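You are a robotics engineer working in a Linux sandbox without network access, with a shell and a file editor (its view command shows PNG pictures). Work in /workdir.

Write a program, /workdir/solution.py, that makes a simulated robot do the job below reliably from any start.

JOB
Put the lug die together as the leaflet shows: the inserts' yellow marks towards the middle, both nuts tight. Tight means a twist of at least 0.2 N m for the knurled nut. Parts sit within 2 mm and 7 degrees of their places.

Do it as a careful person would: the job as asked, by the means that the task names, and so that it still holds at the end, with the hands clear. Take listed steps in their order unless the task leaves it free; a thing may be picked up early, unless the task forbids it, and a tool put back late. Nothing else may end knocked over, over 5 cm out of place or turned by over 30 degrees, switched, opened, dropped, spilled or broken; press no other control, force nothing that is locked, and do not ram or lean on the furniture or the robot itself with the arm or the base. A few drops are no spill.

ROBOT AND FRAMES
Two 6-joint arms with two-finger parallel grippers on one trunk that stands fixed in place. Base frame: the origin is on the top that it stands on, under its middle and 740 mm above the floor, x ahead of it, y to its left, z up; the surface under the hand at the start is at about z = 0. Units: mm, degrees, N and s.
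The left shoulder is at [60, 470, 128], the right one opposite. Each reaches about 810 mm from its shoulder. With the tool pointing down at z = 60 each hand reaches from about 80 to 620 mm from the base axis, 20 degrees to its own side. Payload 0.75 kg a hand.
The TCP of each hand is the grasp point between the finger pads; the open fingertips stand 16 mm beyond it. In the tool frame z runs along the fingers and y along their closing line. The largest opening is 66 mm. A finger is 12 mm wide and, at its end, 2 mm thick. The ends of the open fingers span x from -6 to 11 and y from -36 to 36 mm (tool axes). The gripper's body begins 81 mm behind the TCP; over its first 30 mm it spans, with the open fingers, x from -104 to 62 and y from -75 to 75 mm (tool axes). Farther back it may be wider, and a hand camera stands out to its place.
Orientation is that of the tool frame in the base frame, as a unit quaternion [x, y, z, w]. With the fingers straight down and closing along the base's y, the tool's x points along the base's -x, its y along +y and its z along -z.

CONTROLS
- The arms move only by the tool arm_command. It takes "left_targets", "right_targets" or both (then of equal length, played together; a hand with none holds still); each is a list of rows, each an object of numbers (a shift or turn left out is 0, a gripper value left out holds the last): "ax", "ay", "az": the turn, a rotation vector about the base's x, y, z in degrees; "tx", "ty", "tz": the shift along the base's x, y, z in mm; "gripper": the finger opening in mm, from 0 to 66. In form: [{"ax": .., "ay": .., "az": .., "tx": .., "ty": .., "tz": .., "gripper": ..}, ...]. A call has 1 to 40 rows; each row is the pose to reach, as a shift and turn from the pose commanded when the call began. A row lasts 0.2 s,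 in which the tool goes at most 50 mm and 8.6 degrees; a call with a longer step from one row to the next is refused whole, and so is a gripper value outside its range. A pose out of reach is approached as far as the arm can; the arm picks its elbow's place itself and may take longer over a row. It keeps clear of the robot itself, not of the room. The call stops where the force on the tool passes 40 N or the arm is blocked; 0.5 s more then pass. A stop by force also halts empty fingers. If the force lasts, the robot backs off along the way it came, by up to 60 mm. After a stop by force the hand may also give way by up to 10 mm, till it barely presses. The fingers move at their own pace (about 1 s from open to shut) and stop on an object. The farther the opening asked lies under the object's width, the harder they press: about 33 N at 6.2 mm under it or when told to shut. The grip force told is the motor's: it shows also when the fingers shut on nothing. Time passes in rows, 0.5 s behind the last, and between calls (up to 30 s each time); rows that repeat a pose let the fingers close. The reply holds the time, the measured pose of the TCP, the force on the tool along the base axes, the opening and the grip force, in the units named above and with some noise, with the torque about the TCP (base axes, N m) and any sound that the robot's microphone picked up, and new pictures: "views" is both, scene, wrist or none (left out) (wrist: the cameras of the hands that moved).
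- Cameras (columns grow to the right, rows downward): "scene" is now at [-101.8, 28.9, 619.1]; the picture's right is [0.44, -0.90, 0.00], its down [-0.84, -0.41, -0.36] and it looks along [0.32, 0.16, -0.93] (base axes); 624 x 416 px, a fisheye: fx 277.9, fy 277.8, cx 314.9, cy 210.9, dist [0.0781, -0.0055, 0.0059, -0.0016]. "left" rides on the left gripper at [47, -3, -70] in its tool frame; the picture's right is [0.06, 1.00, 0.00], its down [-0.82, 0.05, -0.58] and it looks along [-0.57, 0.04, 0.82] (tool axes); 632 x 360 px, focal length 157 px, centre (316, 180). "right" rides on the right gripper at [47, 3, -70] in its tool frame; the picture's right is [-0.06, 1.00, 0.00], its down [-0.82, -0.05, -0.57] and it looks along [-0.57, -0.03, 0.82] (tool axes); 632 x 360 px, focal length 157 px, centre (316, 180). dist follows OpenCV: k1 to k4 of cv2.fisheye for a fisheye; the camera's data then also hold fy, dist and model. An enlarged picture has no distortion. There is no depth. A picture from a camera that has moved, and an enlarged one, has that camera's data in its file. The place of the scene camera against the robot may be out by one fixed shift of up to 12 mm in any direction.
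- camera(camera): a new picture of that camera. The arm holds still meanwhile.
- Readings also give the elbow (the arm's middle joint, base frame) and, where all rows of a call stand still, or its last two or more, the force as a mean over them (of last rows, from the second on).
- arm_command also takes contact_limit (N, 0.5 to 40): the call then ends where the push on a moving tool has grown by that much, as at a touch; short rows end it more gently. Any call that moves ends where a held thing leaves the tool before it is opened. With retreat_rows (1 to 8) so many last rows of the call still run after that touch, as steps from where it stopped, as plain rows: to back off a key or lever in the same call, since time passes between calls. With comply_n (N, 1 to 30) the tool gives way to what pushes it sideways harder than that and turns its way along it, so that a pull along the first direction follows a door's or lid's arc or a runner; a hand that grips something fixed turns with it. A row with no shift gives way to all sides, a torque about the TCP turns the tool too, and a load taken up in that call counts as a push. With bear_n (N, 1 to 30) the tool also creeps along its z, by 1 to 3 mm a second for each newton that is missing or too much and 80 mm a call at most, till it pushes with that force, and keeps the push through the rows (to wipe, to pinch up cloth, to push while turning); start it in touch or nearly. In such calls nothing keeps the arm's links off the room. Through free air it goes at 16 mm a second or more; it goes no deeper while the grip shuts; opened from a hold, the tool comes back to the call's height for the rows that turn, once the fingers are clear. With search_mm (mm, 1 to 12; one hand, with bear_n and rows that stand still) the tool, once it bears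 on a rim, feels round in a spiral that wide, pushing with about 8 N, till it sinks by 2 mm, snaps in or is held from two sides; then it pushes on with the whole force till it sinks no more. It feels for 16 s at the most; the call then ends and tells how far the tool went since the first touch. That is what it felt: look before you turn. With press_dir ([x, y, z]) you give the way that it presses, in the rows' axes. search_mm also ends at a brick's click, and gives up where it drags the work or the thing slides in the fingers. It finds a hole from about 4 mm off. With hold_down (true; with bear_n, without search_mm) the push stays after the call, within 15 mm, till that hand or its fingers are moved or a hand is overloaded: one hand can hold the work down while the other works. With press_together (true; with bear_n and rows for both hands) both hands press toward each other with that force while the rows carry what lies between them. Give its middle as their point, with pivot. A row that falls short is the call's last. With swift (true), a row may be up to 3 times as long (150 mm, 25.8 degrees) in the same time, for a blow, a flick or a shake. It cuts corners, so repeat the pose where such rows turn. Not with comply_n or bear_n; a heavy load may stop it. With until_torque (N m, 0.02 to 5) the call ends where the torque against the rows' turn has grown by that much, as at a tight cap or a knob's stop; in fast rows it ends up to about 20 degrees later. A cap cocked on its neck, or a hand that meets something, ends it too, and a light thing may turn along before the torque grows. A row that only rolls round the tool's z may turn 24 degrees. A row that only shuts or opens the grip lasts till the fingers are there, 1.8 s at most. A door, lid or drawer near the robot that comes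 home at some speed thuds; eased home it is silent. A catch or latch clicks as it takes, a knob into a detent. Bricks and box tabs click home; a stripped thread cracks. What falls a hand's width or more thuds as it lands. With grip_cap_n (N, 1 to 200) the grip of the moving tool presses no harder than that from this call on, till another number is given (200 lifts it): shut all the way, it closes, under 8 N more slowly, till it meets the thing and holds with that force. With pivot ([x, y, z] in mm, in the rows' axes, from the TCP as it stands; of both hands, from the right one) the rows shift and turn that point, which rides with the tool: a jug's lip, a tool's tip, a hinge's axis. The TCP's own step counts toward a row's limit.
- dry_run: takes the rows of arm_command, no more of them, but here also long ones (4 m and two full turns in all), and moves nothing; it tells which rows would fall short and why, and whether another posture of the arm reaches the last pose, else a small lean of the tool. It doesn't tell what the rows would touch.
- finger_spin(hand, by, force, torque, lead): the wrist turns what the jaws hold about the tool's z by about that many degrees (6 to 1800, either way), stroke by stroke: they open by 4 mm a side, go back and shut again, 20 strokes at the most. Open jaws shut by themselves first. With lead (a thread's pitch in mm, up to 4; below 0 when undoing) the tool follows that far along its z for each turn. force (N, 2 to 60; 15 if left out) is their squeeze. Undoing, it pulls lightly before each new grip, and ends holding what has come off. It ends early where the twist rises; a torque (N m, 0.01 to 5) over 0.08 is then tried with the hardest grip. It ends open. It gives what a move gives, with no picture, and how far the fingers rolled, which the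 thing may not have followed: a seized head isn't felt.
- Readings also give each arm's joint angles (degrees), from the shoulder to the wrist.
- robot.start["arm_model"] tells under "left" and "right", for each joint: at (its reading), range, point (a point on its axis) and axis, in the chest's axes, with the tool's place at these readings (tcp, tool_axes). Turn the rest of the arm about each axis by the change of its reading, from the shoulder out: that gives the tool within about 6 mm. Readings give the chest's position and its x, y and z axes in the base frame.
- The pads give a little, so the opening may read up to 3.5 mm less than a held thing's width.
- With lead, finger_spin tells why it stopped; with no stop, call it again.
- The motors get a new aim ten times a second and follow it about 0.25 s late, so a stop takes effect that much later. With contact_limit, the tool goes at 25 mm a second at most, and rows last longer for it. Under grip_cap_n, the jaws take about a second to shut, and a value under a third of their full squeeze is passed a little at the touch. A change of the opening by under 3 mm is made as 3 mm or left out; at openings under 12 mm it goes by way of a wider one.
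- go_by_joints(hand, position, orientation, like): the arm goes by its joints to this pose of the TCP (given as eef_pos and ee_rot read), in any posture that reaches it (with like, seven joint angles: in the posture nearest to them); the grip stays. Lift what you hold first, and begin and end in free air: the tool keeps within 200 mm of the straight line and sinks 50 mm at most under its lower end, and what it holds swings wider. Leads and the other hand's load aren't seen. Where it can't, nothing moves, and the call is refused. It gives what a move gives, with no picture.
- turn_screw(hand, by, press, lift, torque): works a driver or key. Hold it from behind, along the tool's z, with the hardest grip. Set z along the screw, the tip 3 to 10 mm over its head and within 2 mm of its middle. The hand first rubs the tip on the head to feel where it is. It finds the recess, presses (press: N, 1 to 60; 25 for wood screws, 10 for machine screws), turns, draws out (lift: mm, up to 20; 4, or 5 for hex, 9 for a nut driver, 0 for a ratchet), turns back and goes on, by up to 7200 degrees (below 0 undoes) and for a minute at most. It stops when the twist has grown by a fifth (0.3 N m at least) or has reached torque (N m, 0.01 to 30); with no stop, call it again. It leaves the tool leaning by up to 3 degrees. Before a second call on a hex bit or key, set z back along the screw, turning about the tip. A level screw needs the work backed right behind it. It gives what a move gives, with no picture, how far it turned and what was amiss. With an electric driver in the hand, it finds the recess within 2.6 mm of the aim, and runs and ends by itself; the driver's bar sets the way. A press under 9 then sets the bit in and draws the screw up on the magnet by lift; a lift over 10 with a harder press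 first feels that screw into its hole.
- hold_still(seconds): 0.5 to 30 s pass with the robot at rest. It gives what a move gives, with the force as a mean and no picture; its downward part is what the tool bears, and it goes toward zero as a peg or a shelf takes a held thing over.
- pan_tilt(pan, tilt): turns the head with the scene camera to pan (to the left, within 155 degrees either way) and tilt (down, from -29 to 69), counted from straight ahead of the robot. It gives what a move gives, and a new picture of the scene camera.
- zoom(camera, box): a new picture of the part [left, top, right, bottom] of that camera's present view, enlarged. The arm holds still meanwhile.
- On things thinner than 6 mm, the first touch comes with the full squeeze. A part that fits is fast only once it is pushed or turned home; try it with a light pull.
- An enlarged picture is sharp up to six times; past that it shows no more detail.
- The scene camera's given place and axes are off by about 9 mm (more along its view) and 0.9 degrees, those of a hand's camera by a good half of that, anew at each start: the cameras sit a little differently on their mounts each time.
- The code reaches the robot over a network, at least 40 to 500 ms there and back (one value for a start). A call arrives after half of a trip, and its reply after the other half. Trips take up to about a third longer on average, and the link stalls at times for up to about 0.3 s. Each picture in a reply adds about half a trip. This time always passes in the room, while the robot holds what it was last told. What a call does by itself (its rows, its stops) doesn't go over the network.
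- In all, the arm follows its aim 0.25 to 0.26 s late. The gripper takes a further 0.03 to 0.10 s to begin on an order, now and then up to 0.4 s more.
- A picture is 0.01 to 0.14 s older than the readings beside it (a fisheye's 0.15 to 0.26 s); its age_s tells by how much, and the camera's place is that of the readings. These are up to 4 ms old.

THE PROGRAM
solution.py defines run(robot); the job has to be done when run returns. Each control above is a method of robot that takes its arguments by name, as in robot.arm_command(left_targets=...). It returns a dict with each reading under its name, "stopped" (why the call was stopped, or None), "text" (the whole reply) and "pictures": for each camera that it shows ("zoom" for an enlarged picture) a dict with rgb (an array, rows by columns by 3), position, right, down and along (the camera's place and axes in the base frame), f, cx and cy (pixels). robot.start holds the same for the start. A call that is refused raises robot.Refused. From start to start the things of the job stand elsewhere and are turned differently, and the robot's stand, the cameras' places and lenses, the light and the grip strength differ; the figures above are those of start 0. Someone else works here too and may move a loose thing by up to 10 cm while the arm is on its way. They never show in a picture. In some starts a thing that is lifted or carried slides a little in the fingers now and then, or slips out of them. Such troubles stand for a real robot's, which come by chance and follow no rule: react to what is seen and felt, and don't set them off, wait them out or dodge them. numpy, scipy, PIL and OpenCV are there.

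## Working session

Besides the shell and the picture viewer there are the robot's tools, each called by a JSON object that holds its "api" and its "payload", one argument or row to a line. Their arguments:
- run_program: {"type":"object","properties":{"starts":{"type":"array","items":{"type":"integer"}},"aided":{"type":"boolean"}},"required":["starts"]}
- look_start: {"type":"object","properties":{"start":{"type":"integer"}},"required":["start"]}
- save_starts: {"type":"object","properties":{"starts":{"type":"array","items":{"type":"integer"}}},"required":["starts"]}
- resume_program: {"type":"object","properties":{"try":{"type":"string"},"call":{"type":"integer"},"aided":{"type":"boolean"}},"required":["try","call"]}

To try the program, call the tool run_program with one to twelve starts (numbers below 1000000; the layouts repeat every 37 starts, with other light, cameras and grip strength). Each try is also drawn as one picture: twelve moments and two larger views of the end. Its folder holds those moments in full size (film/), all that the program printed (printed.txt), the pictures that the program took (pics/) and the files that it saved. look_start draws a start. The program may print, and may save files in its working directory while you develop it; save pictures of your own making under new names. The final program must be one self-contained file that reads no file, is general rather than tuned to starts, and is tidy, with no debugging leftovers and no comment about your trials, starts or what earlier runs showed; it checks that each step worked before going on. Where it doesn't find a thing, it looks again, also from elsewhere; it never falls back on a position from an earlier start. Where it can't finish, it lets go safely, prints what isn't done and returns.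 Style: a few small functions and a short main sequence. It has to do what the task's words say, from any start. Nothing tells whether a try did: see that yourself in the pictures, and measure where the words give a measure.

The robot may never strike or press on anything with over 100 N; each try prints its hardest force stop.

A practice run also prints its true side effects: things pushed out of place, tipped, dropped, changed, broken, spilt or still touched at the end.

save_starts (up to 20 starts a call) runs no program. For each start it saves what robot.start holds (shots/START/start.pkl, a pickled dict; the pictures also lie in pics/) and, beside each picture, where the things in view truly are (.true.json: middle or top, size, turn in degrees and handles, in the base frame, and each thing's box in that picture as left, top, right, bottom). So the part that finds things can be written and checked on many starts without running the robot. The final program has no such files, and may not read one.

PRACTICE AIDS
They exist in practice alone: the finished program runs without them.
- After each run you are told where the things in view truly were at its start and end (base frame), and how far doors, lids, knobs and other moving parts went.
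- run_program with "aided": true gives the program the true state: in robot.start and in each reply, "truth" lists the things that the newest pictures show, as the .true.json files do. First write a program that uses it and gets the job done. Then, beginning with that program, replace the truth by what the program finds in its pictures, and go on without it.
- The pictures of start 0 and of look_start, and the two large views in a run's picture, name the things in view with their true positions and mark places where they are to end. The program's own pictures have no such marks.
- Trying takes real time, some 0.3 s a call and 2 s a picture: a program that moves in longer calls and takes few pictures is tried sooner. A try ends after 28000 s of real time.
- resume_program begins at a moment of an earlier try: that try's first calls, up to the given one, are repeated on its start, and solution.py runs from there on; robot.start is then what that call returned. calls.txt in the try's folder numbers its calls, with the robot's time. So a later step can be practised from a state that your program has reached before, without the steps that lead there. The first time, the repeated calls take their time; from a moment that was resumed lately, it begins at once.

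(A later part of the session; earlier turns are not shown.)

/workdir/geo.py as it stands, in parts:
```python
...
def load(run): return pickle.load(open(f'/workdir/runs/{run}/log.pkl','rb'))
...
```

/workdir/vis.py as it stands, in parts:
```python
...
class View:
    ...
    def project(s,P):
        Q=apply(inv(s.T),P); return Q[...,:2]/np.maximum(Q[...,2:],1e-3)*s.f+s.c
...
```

```bash
cd /workdir && ls && cat vis.py && cat kin.py && cat dev.py && cat geo.py
```

```text
__pycache__
baseT.pkl
cal.pkl
dev.py
geo.py
kin.py
m1.py
m2.py
m3.py
m4.py
m5.py
m6.py
m7.py
mont.py
pics
plot.py
runs
shots
solution.py
start0
v
vis.py
import numpy as np, cv2
from scipy.spatial.transform import Rotation as Rot

def frame(pos=(0,0,0), yaw=0.0, rot=None):
    T=np.eye(4); T[:3,:3]=Rot.from_euler('z',yaw,degrees=True).as_matrix() if rot is None else rot; T[:3,3]=pos; return T
def apply(T,P): return np.asarray(P,float)@T[:3,:3].T+T[:3,3]
inv=np.linalg.inv
def twist(x): return frame(x[:3],rot=Rot.from_rotvec(x[3:],degrees=True).as_matrix())
def untwist(T): return np.r_[T[:3,3],Rot.from_matrix(T[:3,:3]).as_rotvec(degrees=True)]

def line(a,b,step):
    a,b=np.array(a,float),np.array(b,float); L=np.linalg.norm(b-a); n=max(2,int(round(L/step)))
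    return np.c_[a+np.outer((np.arange(n)+.5)/n,b-a),np.tile((b-a)/L,(n,1))]
def ring(x,y,z,r,n=24):
    a=np.arange(n)*2*np.pi/n; c,s=np.cos(a),np.sin(a)
    return np.c_[x+r*c,y+r*s,0*a+z,-s,c,0*a]
def corners(x,y,z,sx,sy): return [(x+i*sx/2,y+j*sy/2,z) for i,j in ((1,1),(-1,1),(-1,-1),(1,-1))]
def rect(x,y,z,sx,sy,step=2):
    c=corners(x,y,z,sx,sy); return np.vstack([line(c[i-1],c[i],step) for i in range(4)])
def box(x,y,z0,z1,sx,sy,step=2):
    return np.vstack([rect(x,y,z,sx,sy,step) for z in (z0,z1)]+[line(a,b,step) for a,b in zip(corners(x,y,z0,sx,sy),corners(x,y,z1,sx,sy))])
class Shape:
    def __init__(s,edges=(),blocks=(),rods=()):
        s.edges=np.vstack(edges) if len(edges) else np.zeros((0,6)); s.blocks=list(blocks); s.rods=list(rods)
    def outline(s,eye):
        out=[s.edges]
        for x,y,z0,z1,r0,r1 in s.rods:
            d=np.hypot(eye[0]-x,eye[1]-y); a=np.arctan2(eye[1]-y,eye[0]-x)
            c=np.clip((r0+(r1-r0)*(eye[2]-z0)/(z1-z0))/max(d,1e-6),-1,1)
            for b in (a+np.arccos(c),a-np.arccos(c)):
                e=line((x+r0*np.cos(b),y+r0*np.sin(b),z0),(x+r1*np.cos(b),y+r1*np.sin(b),z1),1.5)
                if abs(c)>=.97: e[:,:3]=np.nan
                out.append(e)
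        return np.vstack(out)
    def hides(s,P,eye,slack=.2):
        D=eye-P; D[np.abs(D)<1e-9]=1e-9; hid=np.zeros(len(P),bool)
        for x,y,z0,z1,sx,sy in s.blocks:
            a=(np.array([x-sx/2,y-sy/2,z0])+slack-P)/D; b=(np.array([x+sx/2,y+sy/2,z1])-slack-P)/D
            hid|=np.maximum(np.minimum(a,b).max(1),0)<np.minimum(np.maximum(a,b).min(1),1)
        for x,y,z0,z1,r0,r1 in s.rods:
            a,b=(z0+slack-P[:,2])/D[:,2],(z1-slack-P[:,2])/D[:,2]
            lo,hi=np.maximum(np.minimum(a,b),0),np.minimum(np.maximum(a,b),1)
            Q=P[:,:2]-(x,y); t=np.clip(-(Q*D[:,:2]).sum(1)/(D[:,:2]**2).sum(1),lo,hi)
            r=r0+(r1-r0)*(P[:,2]+t*D[:,2]-z0)/(z1-z0)-slack
            hid|=(lo<hi)&(np.linalg.norm(Q+t[:,None]*D[:,:2],axis=1)<r)
        return hid
class View:
    def __init__(s,pic,T=None,blur=1.0):
        s.rgb=pic['rgb']; s.f=pic['f']; s.c=np.array([pic['cx'],pic['cy']])-.5
        if T is None:
            u,_,v=np.linalg.svd(np.c_[pic['right'],pic['down'],pic['along']]); T=frame(pic['position'],rot=u@v)
        s.T=T; s.free=np.ones(s.rgb.shape[:2],bool); s.grads={}
    def grad(s,blur):
        if blur not in s.grads:
            im=cv2.GaussianBlur(np.log(s.rgb.astype('f4')+30),(0,0),blur)
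            s.grads[blur]=[cv2.Sobel(im,cv2.CV_32F,*d,scale=blur*40/8) for d in ((1,0),(0,1))]
        return s.grads[blur]
    def project(s,P):
        Q=apply(inv(s.T),P); return Q[...,:2]/np.maximum(Q[...,2:],1e-3)*s.f+s.c
    def inside(s,uv):
        h,w=s.free.shape; ok=np.isfinite(uv).all(1); ok[ok]=(uv[ok]>3).all(1)&(uv[ok]<(w-4,h-4)).all(1)
        ok[ok]=s.free[uv[ok,1].astype(int),uv[ok,0].astype(int)]; return ok
    def strength(s,uv,n,blur):
        m=uv.astype('f4'); gx,gy=[cv2.remap(g,m,None,cv2.INTER_LINEAR) for g in s.grad(blur)]
        nx,ny=n[:,0,None,None].astype('f4'),n[:,1,None,None].astype('f4')
        return np.maximum(np.linalg.norm(gx*nx+gy*ny,axis=2)-.7*np.linalg.norm(gx*ny-gy*nx,axis=2),0)
def seen(view,shape,T,others=()):
    eye=view.T[:3,3]; E=shape.outline(apply(inv(T),eye)); P=apply(T,E[:,:3]); uv=view.project(P); ok=view.inside(uv)
    for sh,U in [(shape,T),*others]:
        Ui=inv(U); ok[ok]=~sh.hides(apply(Ui,P[ok]),apply(Ui,eye))
    d=view.project(apply(T,E[:,:3]+.1*E[:,3:]))-uv; n=d[:,::-1]*(1,-1)/np.maximum(np.linalg.norm(d,axis=1,keepdims=True),1e-9)
    return ok,E[:,:3],uv,n
def match(view,uv,n,reach,blur):
    t=np.linspace(-reach,reach,2*int(min(reach*1.5,20))+1); g=view.strength(uv[:,None]+t[None,:,None]*n[:,None],n,blur)
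    peak=(g[:,1:-1]>=g[:,:-2])&(g[:,1:-1]>g[:,2:]); gain=g[:,1:-1]/(g[:,1:-1]+2.5)
    k=np.argmax(peak*gain*np.exp(-(t[1:-1]/reach)**2*1.5),1); i=np.arange(len(k))
    a,b,c=g[i,k],g[i,k+1],g[i,k+2]
    off=t[k+1]+(t[1]-t[0])*np.clip((a-c)/np.minimum(2*(a-2*b+c),-1e-6),-.5,.5)
    return off,peak[i,k]*np.clip((b-.4)/2,0,1)
def sweep(view,shape,T,reach,others=(),yaws=(0,)):
    best=(-1,T); depth=apply(inv(view.T),T[:3,3])[2]; px=reach*view.f/depth; blur=max(1.5,round(px/16))
    g=np.arange(-px,px+.1,blur); S=np.stack(np.meshgrid(g,g),-1).reshape(-1,2); S=S[np.hypot(*S.T)<=px]
    for a in yaws:
        U=T@frame(yaw=a); ok,_,uv,n=seen(view,shape,U,others); k=np.flatnonzero(ok)[::max(1,ok.sum()//150)]
        if len(k)<5: continue
        e=view.strength(uv[k,None]+S,n[k],blur); sc=(e/(e+2.5)).mean(0)*(1-.15*(S**2).sum(1)/px**2); j=sc.argmax()
        if sc[j]>best[0]:
            ray=lambda p:np.r_[(p-view.c)/view.f,1]/np.linalg.norm(np.r_[(p-view.c)/view.f,1]); m=uv[k].mean(0)
            w=np.cross(ray(m),ray(m+S[j])); best=(sc[j],view.T@twist(np.r_[0,0,0,np.degrees(w)])@inv(view.T)@U)
    return best[1]
def fit(view,shape,T,prior,sigma,others=(),reaches=(14,9,6,4,3,3)):
    for reach in reaches:
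        ok,P,uv,n=seen(view,shape,T,others); P,uv,n=P[ok],uv[ok],n[ok]
        if len(P)<5: return T,0,0
        off,w=match(view,uv,n,reach,1.0 if reach<7 else 1.5)
        J=np.stack([((view.project(apply(T@twist(d*.01),P))-uv)*n).sum(1)*100 for d in np.eye(6)],1)
        x0=untwist(inv(T)@prior); L=np.diag(1/np.square(sigma)); x=np.zeros(6); noise=max(2.5,reach/2)
        for scale in (reach/2,reach/3,reach/4,reach/4):
            v=w/(1+((off-J@x)/max(scale,.8))**2)/noise**2; H=J.T@(J*v[:,None])+L; x=np.linalg.solve(H,J.T@(v*off)+L@x0)
        T=T@twist(x)
    return T,np.mean(w*(np.abs(off-J@x)<1.5)),np.sqrt(np.diag(inv(H)))
def draw(view,items,others=(),scale=1):
    im=cv2.resize(view.rgb[...,::-1].copy(),None,fx=scale,fy=scale,interpolation=cv2.INTER_CUBIC)
    for k,(shape,T) in enumerate(items):
        ok,P,uv,n=seen(view,shape,T,[o for o in list(items)+list(others) if o[1] is not T])
        for p in uv[ok]: cv2.circle(im,tuple(np.round((p+.5)*scale-.5).astype(int).tolist()),max(0,scale-1),[(0,0,255),(0,255,0),(255,0,255),(0,255,255)][k%4],-1)
    return im
from vis import *
J6=[0,1,3,4,5,6]
class Kin:
    def __init__(s,start,h):
        m=start['arm_model'][h]; s.h=h; ch=np.array(start['chest position'])
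        s.at=np.array(m['at'])[J6]; s.pt=np.array(m['point'])[J6]+ch; s.ax=np.array(m['axis'])[J6]; s.ax/=np.linalg.norm(s.ax,axis=1,keepdims=True)
        s.home=frame(np.array(m['tcp'])+ch,rot=Rot.from_matrix(np.array(m['tool_axes']).T).as_matrix())
    def chain(s,q):
        T=np.eye(4); out=[]
        for R,p in zip(Rot.from_rotvec(s.ax*(q-s.at)[:,None],degrees=True).as_matrix(),s.pt):
            T=T@frame(p-R@p,rot=R); out.append(T)
        return out
    def fk(s,q): return s.chain(q)[-1]@s.home
    def ik(s,T,q):
        q=np.array(q,float)
        for i in range(20):
            C=s.chain(q); U=C[-1]@s.home; A=np.array([c[:3,:3]@a for c,a in zip(C,s.ax)]); P=np.array([apply(c,p) for c,p in zip(C,s.pt)])
            J=np.r_[np.radians(np.cross(A,U[:3,3]-P)).T,A.T]; e=np.r_[T[:3,3]-U[:3,3],untwist(T@inv(U))[3:]]
            d=np.linalg.solve(J,e); q+=d*min(1,20/np.abs(d).max())
            if np.abs(d).max()<1e-4: break
        return q
def rd(o,h): return frame(o[h+'_eef_pos'],rot=Rot.from_quat(o[h+'_ee_rot']).as_matrix()), np.array(o[h+'_joint angles'])[J6]
import numpy as np, pickle, time, os, cv2
from scipy.spatial.transform import Rotation as Rot
np.set_printoptions(precision=2, suppress=True, linewidth=160)
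class Rec:
    def __init__(s, robot):
        s.r=robot; s.log=[('start',{},robot.start)]; s.last=dict(robot.start); s.start=robot.start; s.Refused=robot.Refused
    def __getattr__(s,n):
        f=getattr(s.r,n)
        def g(**k):
            t=time.time(); o=f(**k); o['real']=time.time()-t
            s.log.append((n,k,o)); s.last.update(o); return o
        return g
    def save(s,name='log.pkl'):
        pickle.dump(s.log,open(name,'wb'))
def pose(r,h):
    return np.array(r.last[h+'_eef_pos']), Rot.from_quat(r.last[h+'_ee_rot'])
def down(yaw):
    return Rot.from_euler('z',yaw,degrees=True)*Rot.from_quat([0,1,0,0])
def rows(d,rv,step=35,astep=7,grip=None,n=None):
    n=n or int(max(1,np.ceil(np.linalg.norm(d)/step),np.ceil(np.linalg.norm(rv)/astep)))
    out=[]
    for i in range(1,n+1):
        f=i/n; o=dict(tx=d[0]*f,ty=d[1]*f,tz=d[2]*f,ax=rv[0]*f,ay=rv[1]*f,az=rv[2]*f)
        if grip is not None: o['gripper']=grip
        out.append({k:float(v) for k,v in o.items()})
    return out
def move(r,h,p,R=None,grip=None,step=35,**k):
    p0,R0=pose(r,h)
    rv=np.zeros(3) if R is None else (R*R0.inv()).as_rotvec(degrees=True)
    o=r.arm_command(**{h+'_targets':rows(np.array(p)-p0,rv,step=step,grip=grip)},**k)
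    p1,R1=pose(r,h)
    print(h,'err',p1-p,(R1*(R or R0).inv()).as_rotvec(degrees=True),'F',o[h+'_wrist_force'],o['stopped'],'t %.1f real %.2f'%(o['time_s'],o['real']))
    return o
def shift(r,h,d,rv=(0,0,0),n=None,grip=None,**k):
    p0,R0=pose(r,h)
    o=r.arm_command(**{h+'_targets':rows(np.array(d,float),np.array(rv,float),n=n,grip=grip)},**k)
    p1,R1=pose(r,h)
    print(h,'cmd',d,rv,'got',p1-p0,(R1*R0.inv()).as_rotvec(degrees=True),'F',o[h+'_wrist_force'],o['stopped'],'t %.1f real %.2f'%(o['time_s'],o['real']))
    return o
def camof(r,h):
    p,R=pose(r,h); s=1 if h=='right' else -1
    A=np.array([[-.058*s,.998,0],[-.822,-.046*s,-.568],[-.567,-.035*s,.823]])
    return p+R.apply([47,3*s,-70]), R.apply(A)
def zoom_at(r,h,c,rad):
    p,A=camof(r,h); q=A@(np.array(c)-p); u=316+157*q[0]/q[2]; v=180+157*q[1]/q[2]
    hh=max(30,157*rad/q[2]*1.1); hh=min(hh,179); w=hh*632/360
    u=np.clip(u,w,632-w); v=np.clip(v,hh,360-hh)
    return r.zoom(camera=h,box=[int(u-w),int(v-hh),int(u+w),int(v+hh)])
def go(r,h,p,R,grip=None,**k):
    move(r,h,p,R,grip=grip); return move(r,h,p,R,**k)
from kin import *
class A:
    def __init__(s,r,h):
        s.r=r; s.h=h; s.k=Kin(r.start,h); s.C,s.c=rd(r.start,h); s.read(r.start)
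    def read(s,o):
        s.T,q=rd(o,s.h); s.q=s.k.ik(s.T,q); s.o=o
    def play(s,poses,grip=None,**k):
        R=[]
        for P in poses:
            rv=untwist(P@inv(s.C))[3:]; d=P[:3,3]-s.C[:3,3]
            R.append(dict(zip('tx ty tz ax ay az'.split(),map(float,np.r_[d,rv]))))
            if grip is not None: R[-1]['gripper']=grip
        o=s.r.arm_command(**{s.h+'_targets':R},**k); s.C=poses[-1]; s.c=s.k.ik(s.C,s.q); s.read(o); o['c']=s.c.copy(); o['q']=s.q.copy(); return o
    def to(s,T,step=35,**k):
        rv=untwist(T@inv(s.C))[3:]; d=T[:3,3]-s.C[:3,3]; n=int(max(1,np.ceil(np.linalg.norm(d)/step),np.ceil(np.linalg.norm(rv)/7)))
        return s.play([frame(s.C[:3,3]+d*i/n,rot=Rot.from_rotvec(rv*i/n,degrees=True).as_matrix()@s.C[:3,:3]) for i in range(1,n+1)],**k)
    def joints(s,cs,**k): return s.play([s.k.fk(c) for c in cs],**k)
def dn(p,yaw): return frame(p,rot=down(yaw).as_matrix())
import numpy as np, cv2, pickle
from scipy.spatial.transform import Rotation as Rot
from scipy.optimize import least_squares
np.set_printoptions(precision=2, suppress=True, linewidth=160)
def load(run): return pickle.load(open(f'/workdir/runs/{run}/log.pkl','rb'))
def zooms(run): return [o['pictures']['zoom'] for n,k,o in load(run) if n=='zoom']
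def K(p): return np.array([[p['f'],0,p['cx']],[0,p['f'],p['cy']],[0,0,1.]])
def pnp(p,obj,img):
    ok,rv,t=cv2.solvePnP(np.array(obj,float),np.array(img,float),K(p),None,flags=cv2.SOLVEPNP_SQPNP)
    rv,t=cv2.solvePnPRefineLM(np.array(obj,float),np.array(img,float),K(p),None,rv,t)
    R=cv2.Rodrigues(rv)[0]; q=(np.array(obj)@R.T+t.T)@K(p).T
    return R,t.ravel(),np.abs(q[:,:2]/q[:,2:]-img).max()
def back(p,R,t,uv,z):
    d=np.c_[np.atleast_2d(uv),np.ones(len(np.atleast_2d(uv)))]@np.linalg.inv(K(p)).T@R; e=-R.T@t
    return e+d*((z-e[2])/d[:,2:])
def rect(p,R,t,z,hx,hy,s=8):
    X,Y=np.meshgrid(np.arange(-hx,hx,1/s),np.arange(hy,-hy,-1/s))
    q=(np.stack([X,Y,0*X+z],-1)@R.T+t)@K(p).T
    im=cv2.remap(p['rgb'][...,::-1],(q[...,0]/q[...,2]).astype('f4'),(q[...,1]/q[...,2]).astype('f4'),cv2.INTER_CUBIC)
    return im
import glob, json
def zooms(run):
    out=[]
    for f in sorted(glob.glob(f'/workdir/runs/{run}/pics/*zoom.png')):
        p=json.load(open(f[:-3]+'json')); p['rgb']=cv2.imread(f)[...,::-1].copy(); out.append(p)
    return out
```

View /workdir/start0/pics/000_scene.png

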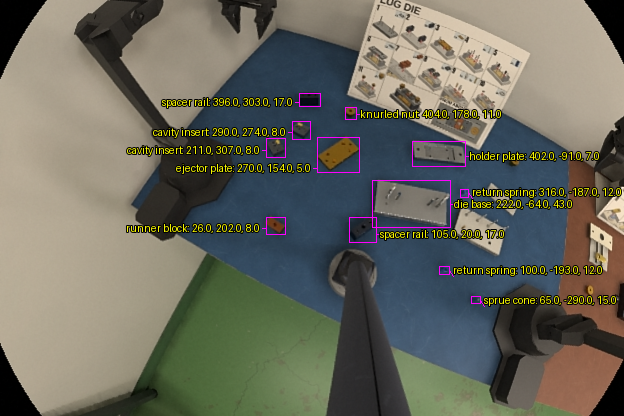

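```bash
cd /workdir && cat m1.py m4.py m6.py m7.py mont.py solution.py; ls runs runs/010_start3 shots/0 shots/0/pics; cat shots/0/pics/000_scene.true.json | head -c 3000
```

```text
from geo import *; from vis import *; from mont import mont
def base(p):
    H,sx,gx,gh,dy,dh,rs,rg,rd,ts,tg,td=p
    rods=[];ed=[box(0,0,0,H,180,85,3)]
    for s in (1,-1):
        for x,y,top,r,tr in ((s*sx,0,86,rs,ts),(s*gx,0,gh,rg,tg),(s*sx,s*dy,dh,rd,td)):
            rods.append((x,y,H,top-1.5,r,r)); ed+= [ring(x,y,top,tr,16),ring(x,y,H,r,16)]
    return Shape(ed,[(0,0,0,H,180,85)],rods)
def refine(make,p,views,Ts,reaches=(8,5,4,3,3),sig=2):
    p=np.array(p,float); p0=p.copy()
    for reach in reaches:
        sh=make(p); obs=[]
        for v,T in zip(views,Ts):
            ok,P,uv,n=seen(v,sh,T); off,w=match(v,uv[ok],n[ok],reach,1.0); obs.append((ok,uv[ok]+off[:,None]*n[ok],n[ok],w))
        def res(x):
            sh=make(x[:len(p)]); r=[(x[:len(p)]-p0)/sig*.3]
            for i,(v,T,(ok,uv,n,w)) in enumerate(zip(views,Ts,obs)):
                U=T@twist(x[len(p)+6*i:][:6]); E=sh.outline(apply(inv(T),v.T[:3,3]))
                r.append(np.nan_to_num(((v.project(apply(U,E[ok,:3]))-uv)*n).sum(1)*np.sqrt(w)))
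            return np.concatenate(r)
        import vis; L=vis.line; cache=[]
        def rec(a,b,step): o=L(a,b,step); cache.append(len(o)); return o
        cnt={}
        x=least_squares(res,np.r_[p,np.zeros(6*len(Ts))],loss='cauchy',f_scale=max(.7,reach/4),max_nfev=6).x
        p=x[:len(p)]; Ts=[T@twist(x[len(p)+6*i:][:6]) for i,T in enumerate(Ts)]
    return p,Ts
if __name__=='__main__':
    import vis
    _l=vis.line
    def line_fixed(a,b,step):
        a,b=np.array(a,float),np.array(b,float); L=np.linalg.norm(b-a); n=12 if abs(a[2]-b[2])>.01 else max(2,int(round(L/step)))
        return np.c_[a+np.outer((np.arange(n)+.5)/n,b-a),np.tile((b-a)/L,(n,1))]
    vis.line=line_fixed
    Z=zooms('004_start0'); V=[View(z) for z in Z[:12]+Z[27:30]]
    p=[16,62,41,48,18,24,4,3,2.5,3,2,1.5]; T0=frame((222,-64,0),106); Ts=[]
    for v in V:
        T=sweep(v,base(p),T0,20,yaws=(-4,-2,0,2,4)); T,q,sd=fit(v,base(p),T,T0,[10,10,10,4,4,4],reaches=(25,20,14,9,6,4,3,3)); Ts.append(T); print(untwist(inv(T0)@T),round(q,2),sd)
    p,Ts=refine(base,p,V,Ts); print(p)
    pickle.dump(Ts,open('baseT.pkl','wb'))
    mont([draw(v,[(base(p),T)]) for v,T in zip(V,Ts)][:12:2]+[draw(v,[(base(p),T)]) for v,T in zip(V,Ts)][12:14],'v/a.png',2)
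from geo import *; from vis import *; from mont import mont; from m1 import refine, base
import vis
def line_fixed(a,b,step):
    a,b=np.array(a,float),np.array(b,float); L=np.linalg.norm(b-a); n=10 if abs(a[2]-b[2])>.01 else 24
    return np.c_[a+np.outer((np.arange(n)+.5)/n,b-a),np.tile((b-a)/L,(n,1))]
vis.line=line_fixed
Z=zooms('004_start0'); S=zooms('002_start0')
def solid(sx,sy,h,extra,blocks=None,rods=()): return Shape([box(0,0,0,h,sx,sy)]+extra,blocks or [(0,0,0,h,sx,sy)],rods)
def rail(p): return solid(22,56,34,[ring(0,0,34,p[0]),ring(0,p[1],34,p[2]),ring(0,-p[1],34,p[2])])
def eject(p): return solid(100,50,10,[ring(i*p[0],0,10,p[1]) for i in (1,-1)]+[ring(i*p[2],j*p[3],10,p[4]) for i in (1,-1) for j in (1,-1)])
def holder(p):
    sx,r,px,py,fl,hx,hy,hr=p
    return solid(150,54,14,[ring(i*sx,0,14,r) for i in (1,-1)]+[rect(0,0,14,px,py),rect(0,0,fl,px,py)]+[ring(i*hx,j*hy,fl,hr) for i in (1,-1) for j in (1,-1)],
      [(0,0,0,fl,150,54)]+[(i*(75+px/2)/2,0,0,14,75-px/2,54) for i in (1,-1)]+[(0,i*(27+py/2)/2,0,14,150,27-py/2) for i in (1,-1)])
def insert(p):
    a,r,b,r2,fl,cy,cx,cl,yx,yy,yw,yl=p
    return Shape([box(0,0,0,16,32,41),ring(0,a,16,r),ring(0,-a,fl,r),ring(0,b,fl,r2),rect(0,cy,16,cx,cl),rect(yx,yy,16,yw,yl)],[(0,0,0,fl-.3,32,41)])
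def runner(p): return solid(20,41,16,[ring(0,0,16,p[0])])
def stand(p):
    ex,ey,dx,r,cx,cy,cr,hx,hy,hr,top,pr,tr,ctop,ccr=p
    E=[ring(ex+i*dx,ey,14,r) for i in range(4)]+[ring(cx+i*dx,cy,14,cr) for i in range(2)]+[ring(hx,hy,14,hr)]+[ring(ex+i*dx,ey,top,tr) for i in range(4)]
    return solid(135,75,14,E,None,[(ex+i*dx,ey,14,top-1,pr,pr) for i in range(4)]+[(cx+i*dx,cy,14,ctop-1,ccr,ccr) for i in range(2)])
def rest(p):
    sx,sy,h,d,R,r,pt,pr=p
    return Shape([box(0,0,0,h,sx,sy)]+[ring(i*d,0,z,q,40) for i in (1,-1) for z,q in ((16,R),(16,r),(pt,pr))],[(0,0,0,h,sx,sy)],[(i*d,0,14.2,16,R,R) for i in (1,-1)])
jobs=dict(rail=(rail,[4.5,18,3],[(Z[21],396,303,27),(S[7],396,303,27),(S[8],105,20,-118)]),
 eject=(eject,[40.8,3.6,26.6,13.1,4.6],[(Z[24],270,154,155),(Z[25],270,154,155),(S[7],270,154,155)]),
 holder=(holder,[63,4.5,86,42,6,26.6,13.1,2.7],[(Z[12],402,-91,112),(Z[13],402,-91,112),(S[0],402,-91,112)]),
 insert=(insert,[13.1,2.7,4.4,3,13,-3.9,12,29,12,9,6.3,12.3],[(Z[22],290,274,-6),(Z[23],290,274,-6),(S[7],290,274,-6),(S[7],211,307,-34)]),
 runner=(runner,[4.5],[(Z[26],26,202,173),(S[8],26,202,173)]),
 stand=(stand,[-49.5,20,33,4.5,-49.5,-20,3,45,-20,4.5,57,2,1.3,29,2.5],[(Z[15],235.5,-256,-92),(Z[16],235.5,-256,-92),(Z[17],235.5,-256,-92),(S[6],235.5,-256,-92)]),
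 rest=(rest,[100,34,4,25,8.5,4.3,16.5,3],[(Z[14],359.5,-304,-105),(S[6],359.5,-304,-105)]))
import sys
ims=[]
Tb=pickle.load(open('baseT.pkl','rb'))
for name in sys.argv[1:]:
    make,p,obs=jobs[name]; V=[];Ts=[]
    for z,x,y,a in obs:
        v=View(z); T0=frame((x,y,0),a); scene=z['position'][2]>500
        if not scene and z['position'][1]<0: T0=T0@frame(yaw=-6)
        T=sweep(v,make(p),T0,30,yaws=(-4,-2,0,2,4)); T,q,sd=fit(v,make(p),T,T0,[20,20,20]+[1 if scene else 4]*3,reaches=(25,20,14,9,6,4,3,3)); V.append(v); Ts.append(T); print(name,untwist(inv(T0)@T),round(q,2),sd)
    p,Ts=refine(make,p,V,Ts,reaches=(12,8,5,4,3,3),sig=3); print(name,p)
    ims+=[draw(v,[(make(p),T)]) for v,T in zip(V,Ts) if v.rgb.shape[0]<400][:2]
mont(ims,'v/a.png',2)
from geo import *; from kin import *
data=pickle.load(open('cal.pkl','rb'))
def lever(k,q):
    C=k.chain(q); A=np.array([c[:3,:3]@a for c,a in zip(C,k.ax)]); P=np.array([apply(c,p) for c,p in zip(C,k.pt)]); U=C[-1]@k.home
    com=[(0.8,(P[1]+P[2])/2,1),(0.6,(P[2]+P[4])/2,2),(0.8,apply(U,(-10,0,-120)),5)]
    return np.array([sum(m*np.cross(A[j],c-P[j])[2]*-9.81e-3 for m,c,l in com if l>=j) for j in range(6)])
for key,(k,M,T0,res,ls) in data.items():
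    good=[(q,C,sd,lever(k,q)) for q,C,qq,sd in res if qq>.6]
    def model(x,q,g): return k.fk(q+x[:6]+x[12:18]*g)@M@twist(x[6:12])
    def R(x): return np.array([untwist(C@inv(model(x,q,g))@T0@twist(np.r_[x[18:20],0,0,0,x[20]])) for q,C,sd,g in good])
    W=np.array([1/np.hypot(sd,[.3,.3,.3,.1,.1,.1]) for q,C,sd,g in good])
    for name,sg in (('off',1e-4),('sag',1)):
        pri=np.r_[[3]*6,[4]*3,[.6]*3,np.array([1e-4,1,1,3,3,1e-4])*sg,.5,.5,.5]
        x=least_squares(lambda x:np.r_[(R(x)*W).ravel(),x/pri],np.zeros(21),loss='soft_l1').x
        print(key,name,len(good),'off',x[:6],'cam',x[6:12],'sag',x[13:17],'rms',np.sqrt(np.median(R(x)**2,0))*1.48)
from geo import *; from kin import *; from mont import mont
import vis
def line_fixed(a,b,step):
    a,b=np.array(a,float),np.array(b,float); L=np.linalg.norm(b-a); n=20
    return np.c_[a+np.outer((np.arange(n)+.5)/n,b-a),np.tile((b-a)/L,(n,1))]
data=pickle.load(open('cal.pkl','rb')); obs=[]; mounts=[]
for (s,h),(k,M,T0,res,ls) in data.items():
    good=[(q,C,sd) for q,C,qq,sd in res if qq>.6]
    def R(x): return np.array([untwist(C@inv(k.fk(q+x[:6])@M@twist(x[6:12]))@T0@twist(np.r_[x[12:14],0,0,0,x[14]])) for q,C,sd in good])
    W=np.array([1/np.hypot(sd,[.3,.3,.3,.1,.1,.1]) for q,C,sd in good]); pri=np.r_[[3]*6,[4]*3,[.6]*3,.5,.5,.5]
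    x=least_squares(lambda x:np.r_[(R(x)*W).ravel(),x/pri],np.zeros(15),loss='soft_l1').x
    Mt=M@twist(x[6:12]); L=load(f'006_start{s}'); mounts.append(Mt); print(s,h,Mt[:3,3])
    Z=[(o['pictures']['zoom'],L[i-1][2][h+'_finger_gap']) for i,(n,a,o) in enumerate(L) if n=='zoom' and a['box']==[216,115,416,229] and a['camera']==h]
    for z,g in Z[:3]: obs.append((len(mounts)-1,View(z,Mt),g))
def bp(v,uv,y):
    d=v.T[:3,:3]@np.r_[(np.array(uv)-v.c)/v.f,1]; return v.T[:3,3]+d*(y-v.T[1,3])/d[1]
v=obs[3][1]
for uv,y in (((134,119),-33),((149,163),-33),((485,99),33),((478,147),33),((80,359),-33),((560,359),33),((104,198),-33),((521,179),33)): print(bp(v,uv,y))
def fingers(p,g):
    xa,xb,z,t,sf,ox,oy,y0=p; E=[]
    for s in (1,-1):
        y=s*(g/2+y0)
        E+=[line_fixed((xa-.5,y,z),(xb+.5,y,z),1),line_fixed((xb,y,z),(xb-sf*22,y,z-22),1),line_fixed((xa,y+s*t,z),(xa+ox*18,y+s*(t+oy*18),z-18),1)]
    return Shape(E)
p=np.array([6,-6,16,1.2,.35,.3,.55,0]); D=np.zeros((8,6))
for reach in (30,20,12,8,5,4,3):
    O=[]
    for m,v,g in obs:
        v.T=mounts[m]@twist(D[m]); ok,P,uv,n=seen(v,fingers(p,g),np.eye(4)); off,w=match(v,uv[ok],n[ok],reach,2. if reach>8 else 1); O.append((ok,uv[ok]+off[:,None]*n[ok],n[ok],w))
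    def res(x):
        r=[(x[8:].reshape(8,6)/[.7,.7,.7,.2,.2,.2]).ravel()*3,[x[7]*30]]
        for (m,v,g),(ok,uv,n,w) in zip(obs,O):
            v.T=mounts[m]@twist(x[8+6*m:][:6]); r.append(((v.project(fingers(x[:8],g).edges[ok,:3])-uv)*n).sum(1)*np.sqrt(w))
        return np.concatenate(r)
    x=least_squares(res,np.r_[p,D.ravel()],loss='soft_l1',f_scale=max(1,reach/4),max_nfev=8).x; p=x[:8]; D=x[8:].reshape(8,6); print(p,np.median(np.abs(res(x))))
print(D)
ims=[]
for m,v,g in obs[3:6:2]+obs[6:9:2]:
    v.rgb=(255*(v.rgb/255.)**.55).astype('u1'); ims.append(draw(v,[(fingers(p,g),np.eye(4))]))
mont(ims,'v/a.png',2)
import sys, cv2, numpy as np
def mont(files, out, cols=2, scale=1.0):
    ims=[cv2.imread(f) if isinstance(f,str) else f for f in files]
    ims=[cv2.resize(i,None,fx=scale,fy=scale,interpolation=cv2.INTER_AREA if scale<1 else cv2.INTER_CUBIC) for i in ims]
    h=max(i.shape[0] for i in ims); w=max(i.shape[1] for i in ims)
    rows=(len(ims)+cols-1)//cols
    M=np.zeros((rows*h,cols*w,3),np.uint8)
    for k,i in enumerate(ims):
        r,c=divmod(k,cols); M[r*h:r*h+i.shape[0],c*w:c*w+i.shape[1]]=i
    cv2.imwrite(out,M)
if __name__=='__main__':
    mont(sys.argv[4:],sys.argv[1],int(sys.argv[2]),float(sys.argv[3]))
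import sys, os
sys.path.insert(0,'/workdir')
from dev import *
def fish(p,P):
    q=np.c_[p['right'],p['down'],p['along']].T@(np.array(P)-p['position']); r=np.hypot(q[0],q[1]); t=np.arctan2(r,q[2])
    t*=1+sum(k*t**(2*i+2) for i,k in enumerate(p['dist'])); return np.array([p['cx'],p['cy']])+p['f']*t*q[:2]/r
def run(robot):
    r=Rec(robot)
    for h,s in (('left',1),('right',-1)):
        a=A(r,h); a.to(dn((330,s*450,260),0))
    p=r.pan_tilt(pan=0,tilt=64)['pictures']['scene']
    for x in (20,230,480):
        for y in (-330,-110,110,340):
            u,v=fish(p,(x,y*(1.05 if x>400 else 1),0))
            r.zoom(camera='scene',box=[int(u-53),int(v-53),int(u+53),int(v+53)])
    r.save()
runs:
002_start0
003_start0
004_start0
005_start0
006_start0
006_start1
006_start2
006_start4
007_start0
008_start0
009_start1
009_start2
009_start4
010_start10
010_start12
010_start15
010_start17
010_start19
010_start3
010_start4
010_start5
010_start7
010_start8
010_start9

runs/010_start3:
calls.txt
film
film.png
log.pkl
pics
printed.txt
solution.py

shots/0:
pics
start.pkl

shots/0/pics:
000_left.json
000_left.png
000_left.true.json
000_right.json
000_right.png
000_right.true.json
000_scene.json
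000_scene.png
000_scene.true.json
{"time_s": 0.0, "things": [{"name": "die base", "centre": [222.0, -64.0, 43.0], "size": [180.0, 85.0, 86.0], "yaw": 106.0, "tilt": 0, "foot_top_z": [0.0, 86.0], "box": [372, 180, 450, 227]}, {"name": "spacer rail", "centre": [396.0, 303.0, 17.0], "size": [22.0, 56.0, 34.0], "yaw": 27.0, "tilt": 0, "foot_top_z": [0.0, 34.0], "box": [299, 93, 320, 106]}, {"name": "spacer rail", "centre": [105.0, 20.0, 17.0], "size": [22.0, 56.0, 34.0], "yaw": -118.0, "tilt": 0, "foot_top_z": [0.0, 34.0], "box": [349, 217, 376, 242]}, {"name": "ejector plate", "centre": [270.0, 154.0, 5.0], "size": [100.0, 50.0, 10.0], "yaw": 155.0, "tilt": 0, "foot_top_z": [0.0, 10.0], "box": [317, 137, 359, 172]}, {"name": "ejector pin", "centre": [257.0, -207.0, 32.0], "size": [8.0, 8.0, 51.0], "yaw": -92.0, "tilt": 0, "foot_top_z": [6.0, 57.0]}, {"name": "ejector pin", "centre": [256.0, -240.0, 32.0], "size": [8.0, 8.0, 51.0], "yaw": -92.0, "tilt": 0, "foot_top_z": [6.0, 57.0]}, {"name": "return spring", "centre": [100.0, -193.0, 12.0], "size": [12.0, 12.0, 23.0], "yaw": -45.0, "tilt": 0, "foot_top_z": [0.0, 23.0], "box": [439, 266, 449, 274]}, {"name": "return spring", "centre": [316.0, -187.0, 12.0], "size": [12.0, 12.0, 23.0], "yaw": 5.0, "tilt": 0, "foot_top_z": [0.0, 23.0], "box": [460, 189, 468, 197]}, {"name": "holder plate", "centre": [402.0, -91.0, 7.0], "size": [150.0, 54.0, 14.0], "yaw": 112.0, "tilt": 0, "foot_top_z": [0.0, 14.0], "box": [412, 141, 465, 166]}, {"name": "runner block", "centre": [26.0, 202.0, 8.0], "size": [20.0, 41.0, 16.0], "yaw": 173.0, "tilt": 0, "foot_top_z": [0.0, 16.0], "box": [266, 217, 285, 234]}, {"name": "cavity insert", "centre": [211.0, 307.0, 8.0], "size": [32.0, 41.0, 16.0], "yaw": -34.0, "tilt": 0, "foot_top_z": [0.0, 16.0], "box":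 [266, 138, 285, 157]}, {"name": "cavity insert", "centre": [290.0, 274.0, 8.0], "size": [32.0, 41.0, 16.0], "yaw": -6.0, "tilt": 0, "foot_top_z": [0.0, 16.0], "box": [292, 121, 310, 139]}, {"name": "sprue cone", "centre": [65.0, -290.0, 15.0], "size": [12.0, 12.0, 30.0], "yaw": -135.0, "tilt": 0, "foot_top_z": [0.0, 30.0], "box": [471, 296, 480, 303]}, {"name": "washer", "centre": [366.0, -280.0, 15.0], "size": [18.0, 17.0, 2.0], "yaw": -105.0, "tilt": 0, "foot_top_z": [14.0, 16.0]}, {"name": "washer", "centre": [353.0, -328.0, 15.0], "size": [18.0, 17.0, 2.0], "yaw": -105.0, "tilt": 0, "foot_top_z": [14.0, 16.0]}, {"name": "knurled nut", "centre": [404.0, 178.0, 11.0], "size": [28.0, 26.0, 22.0], "yaw": 163.0, "tilt": 0, "foot_top_z": [0.0, 22.0], "box": [345, 107, 356, 119]}]}
```

```bash
cd /workdir && cat > s1.py <<'E'
from geo import *; from vis import *; from mont import mont
import sys
def tiles(run):
    L=load(run); return [o['pictures']['zoom'] for n,k,o in L if n=='zoom'], L
def truth(L):
    out=[]
    for n,k,o in L:
        t=o.get('truth')
        if not t: continue
        things=t if isinstance(t,list) else t
        for x in things:
            if not any(y['name']==x['name'] and np.hypot(*(np.array(y['centre'][:2])-x['centre'][:2]))<3 for y in out): out.append(x)
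    return out
def mosaic(Z,z=0,s=1.0):
    X,Y=np.meshgrid(np.arange(620,-80,-1/s),np.arange(500,-500,-1/s),indexing='ij'); P=np.stack([X,Y,0*X+z],-1)
    im=np.zeros(X.shape+(3,),'u1'); best=np.zeros(X.shape)
    for p in Z:
        v=View(p); uv=v.project(P).astype('f4'); w=np.minimum(uv,623-uv).min(-1); m=w>best
        im[m]=cv2.remap(p['rgb'],uv,None,cv2.INTER_LINEAR)[m]; best=np.maximum(best,w)
    return im
if __name__=='__main__':
    Z,L=tiles('010_start'+sys.argv[1]); print(type(L[-1][2]['truth']), [(round(z['f']),z['position']) for z in Z[:12:4]])
    for t in truth(L): print(t['name'],t['centre'],t['yaw'],t['size'])
    cv2.imwrite('v/a.png',mosaic(Z,8,1.5)[...,::-1])
E
python3 s1.py 3
```

```text
<class 'list'> [(1192, array([-87.1,   0.1, 624.9])), (1352, array([-87.1,   0.1, 624.9])), (1298, array([-87.1,   0.1, 624.9]))]
die base [135.0, 37.0, 43.0] -87.0 [180.0, 85.0, 86.0]
spacer rail [296.0, 142.0, 17.0] -127.0 [22.0, 56.0, 34.0]
spacer rail [110.0, -140.0, 17.0] -29.0 [22.0, 56.0, 34.0]
ejector plate [25.0, 280.0, 5.0] -108.0 [100.0, 50.0, 10.0]
ejector pin [165.0, -213.0, 32.0] -96.0 [8.0, 8.0, 51.0]
ejector pin [161.0, -245.0, 32.0] -96.0 [8.0, 8.0, 51.0]
ejector pin [158.0, -278.0, 32.0] -96.0 [8.0, 8.0, 51.0]
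ejector pin [154.0, -311.0, 32.0] -96.0 [8.0, 8.0, 51.0]
return spring [326.0, -95.0, 12.0] 0.0 [12.0, 12.0, 23.0]
return spring [35.0, -250.0, 12.0] 177.0 [12.0, 12.0, 23.0]
holder plate [254.0, 12.0, 7.0] -99.0 [150.0, 54.0, 14.0]
runner block [212.0, 178.0, 8.0] -27.0 [20.0, 41.0, 16.0]
cavity insert [333.0, 250.0, 8.0] 63.0 [32.0, 41.0, 16.0]
cavity insert [121.0, 191.0, 8.0] -149.0 [32.0, 41.0, 16.0]
sprue cone [232.0, -96.0, 15.0] 171.0 [12.0, 12.0, 30.0]
washer [234.0, -187.0, 15.0] -92.0 [18.0, 17.0, 2.0]
core pin [125.0, -208.0, 17.0] -96.0 [5.0, 5.0, 24.0]
core pin [122.0, -241.0, 17.0] -96.0 [5.0, 5.0, 24.0]
```

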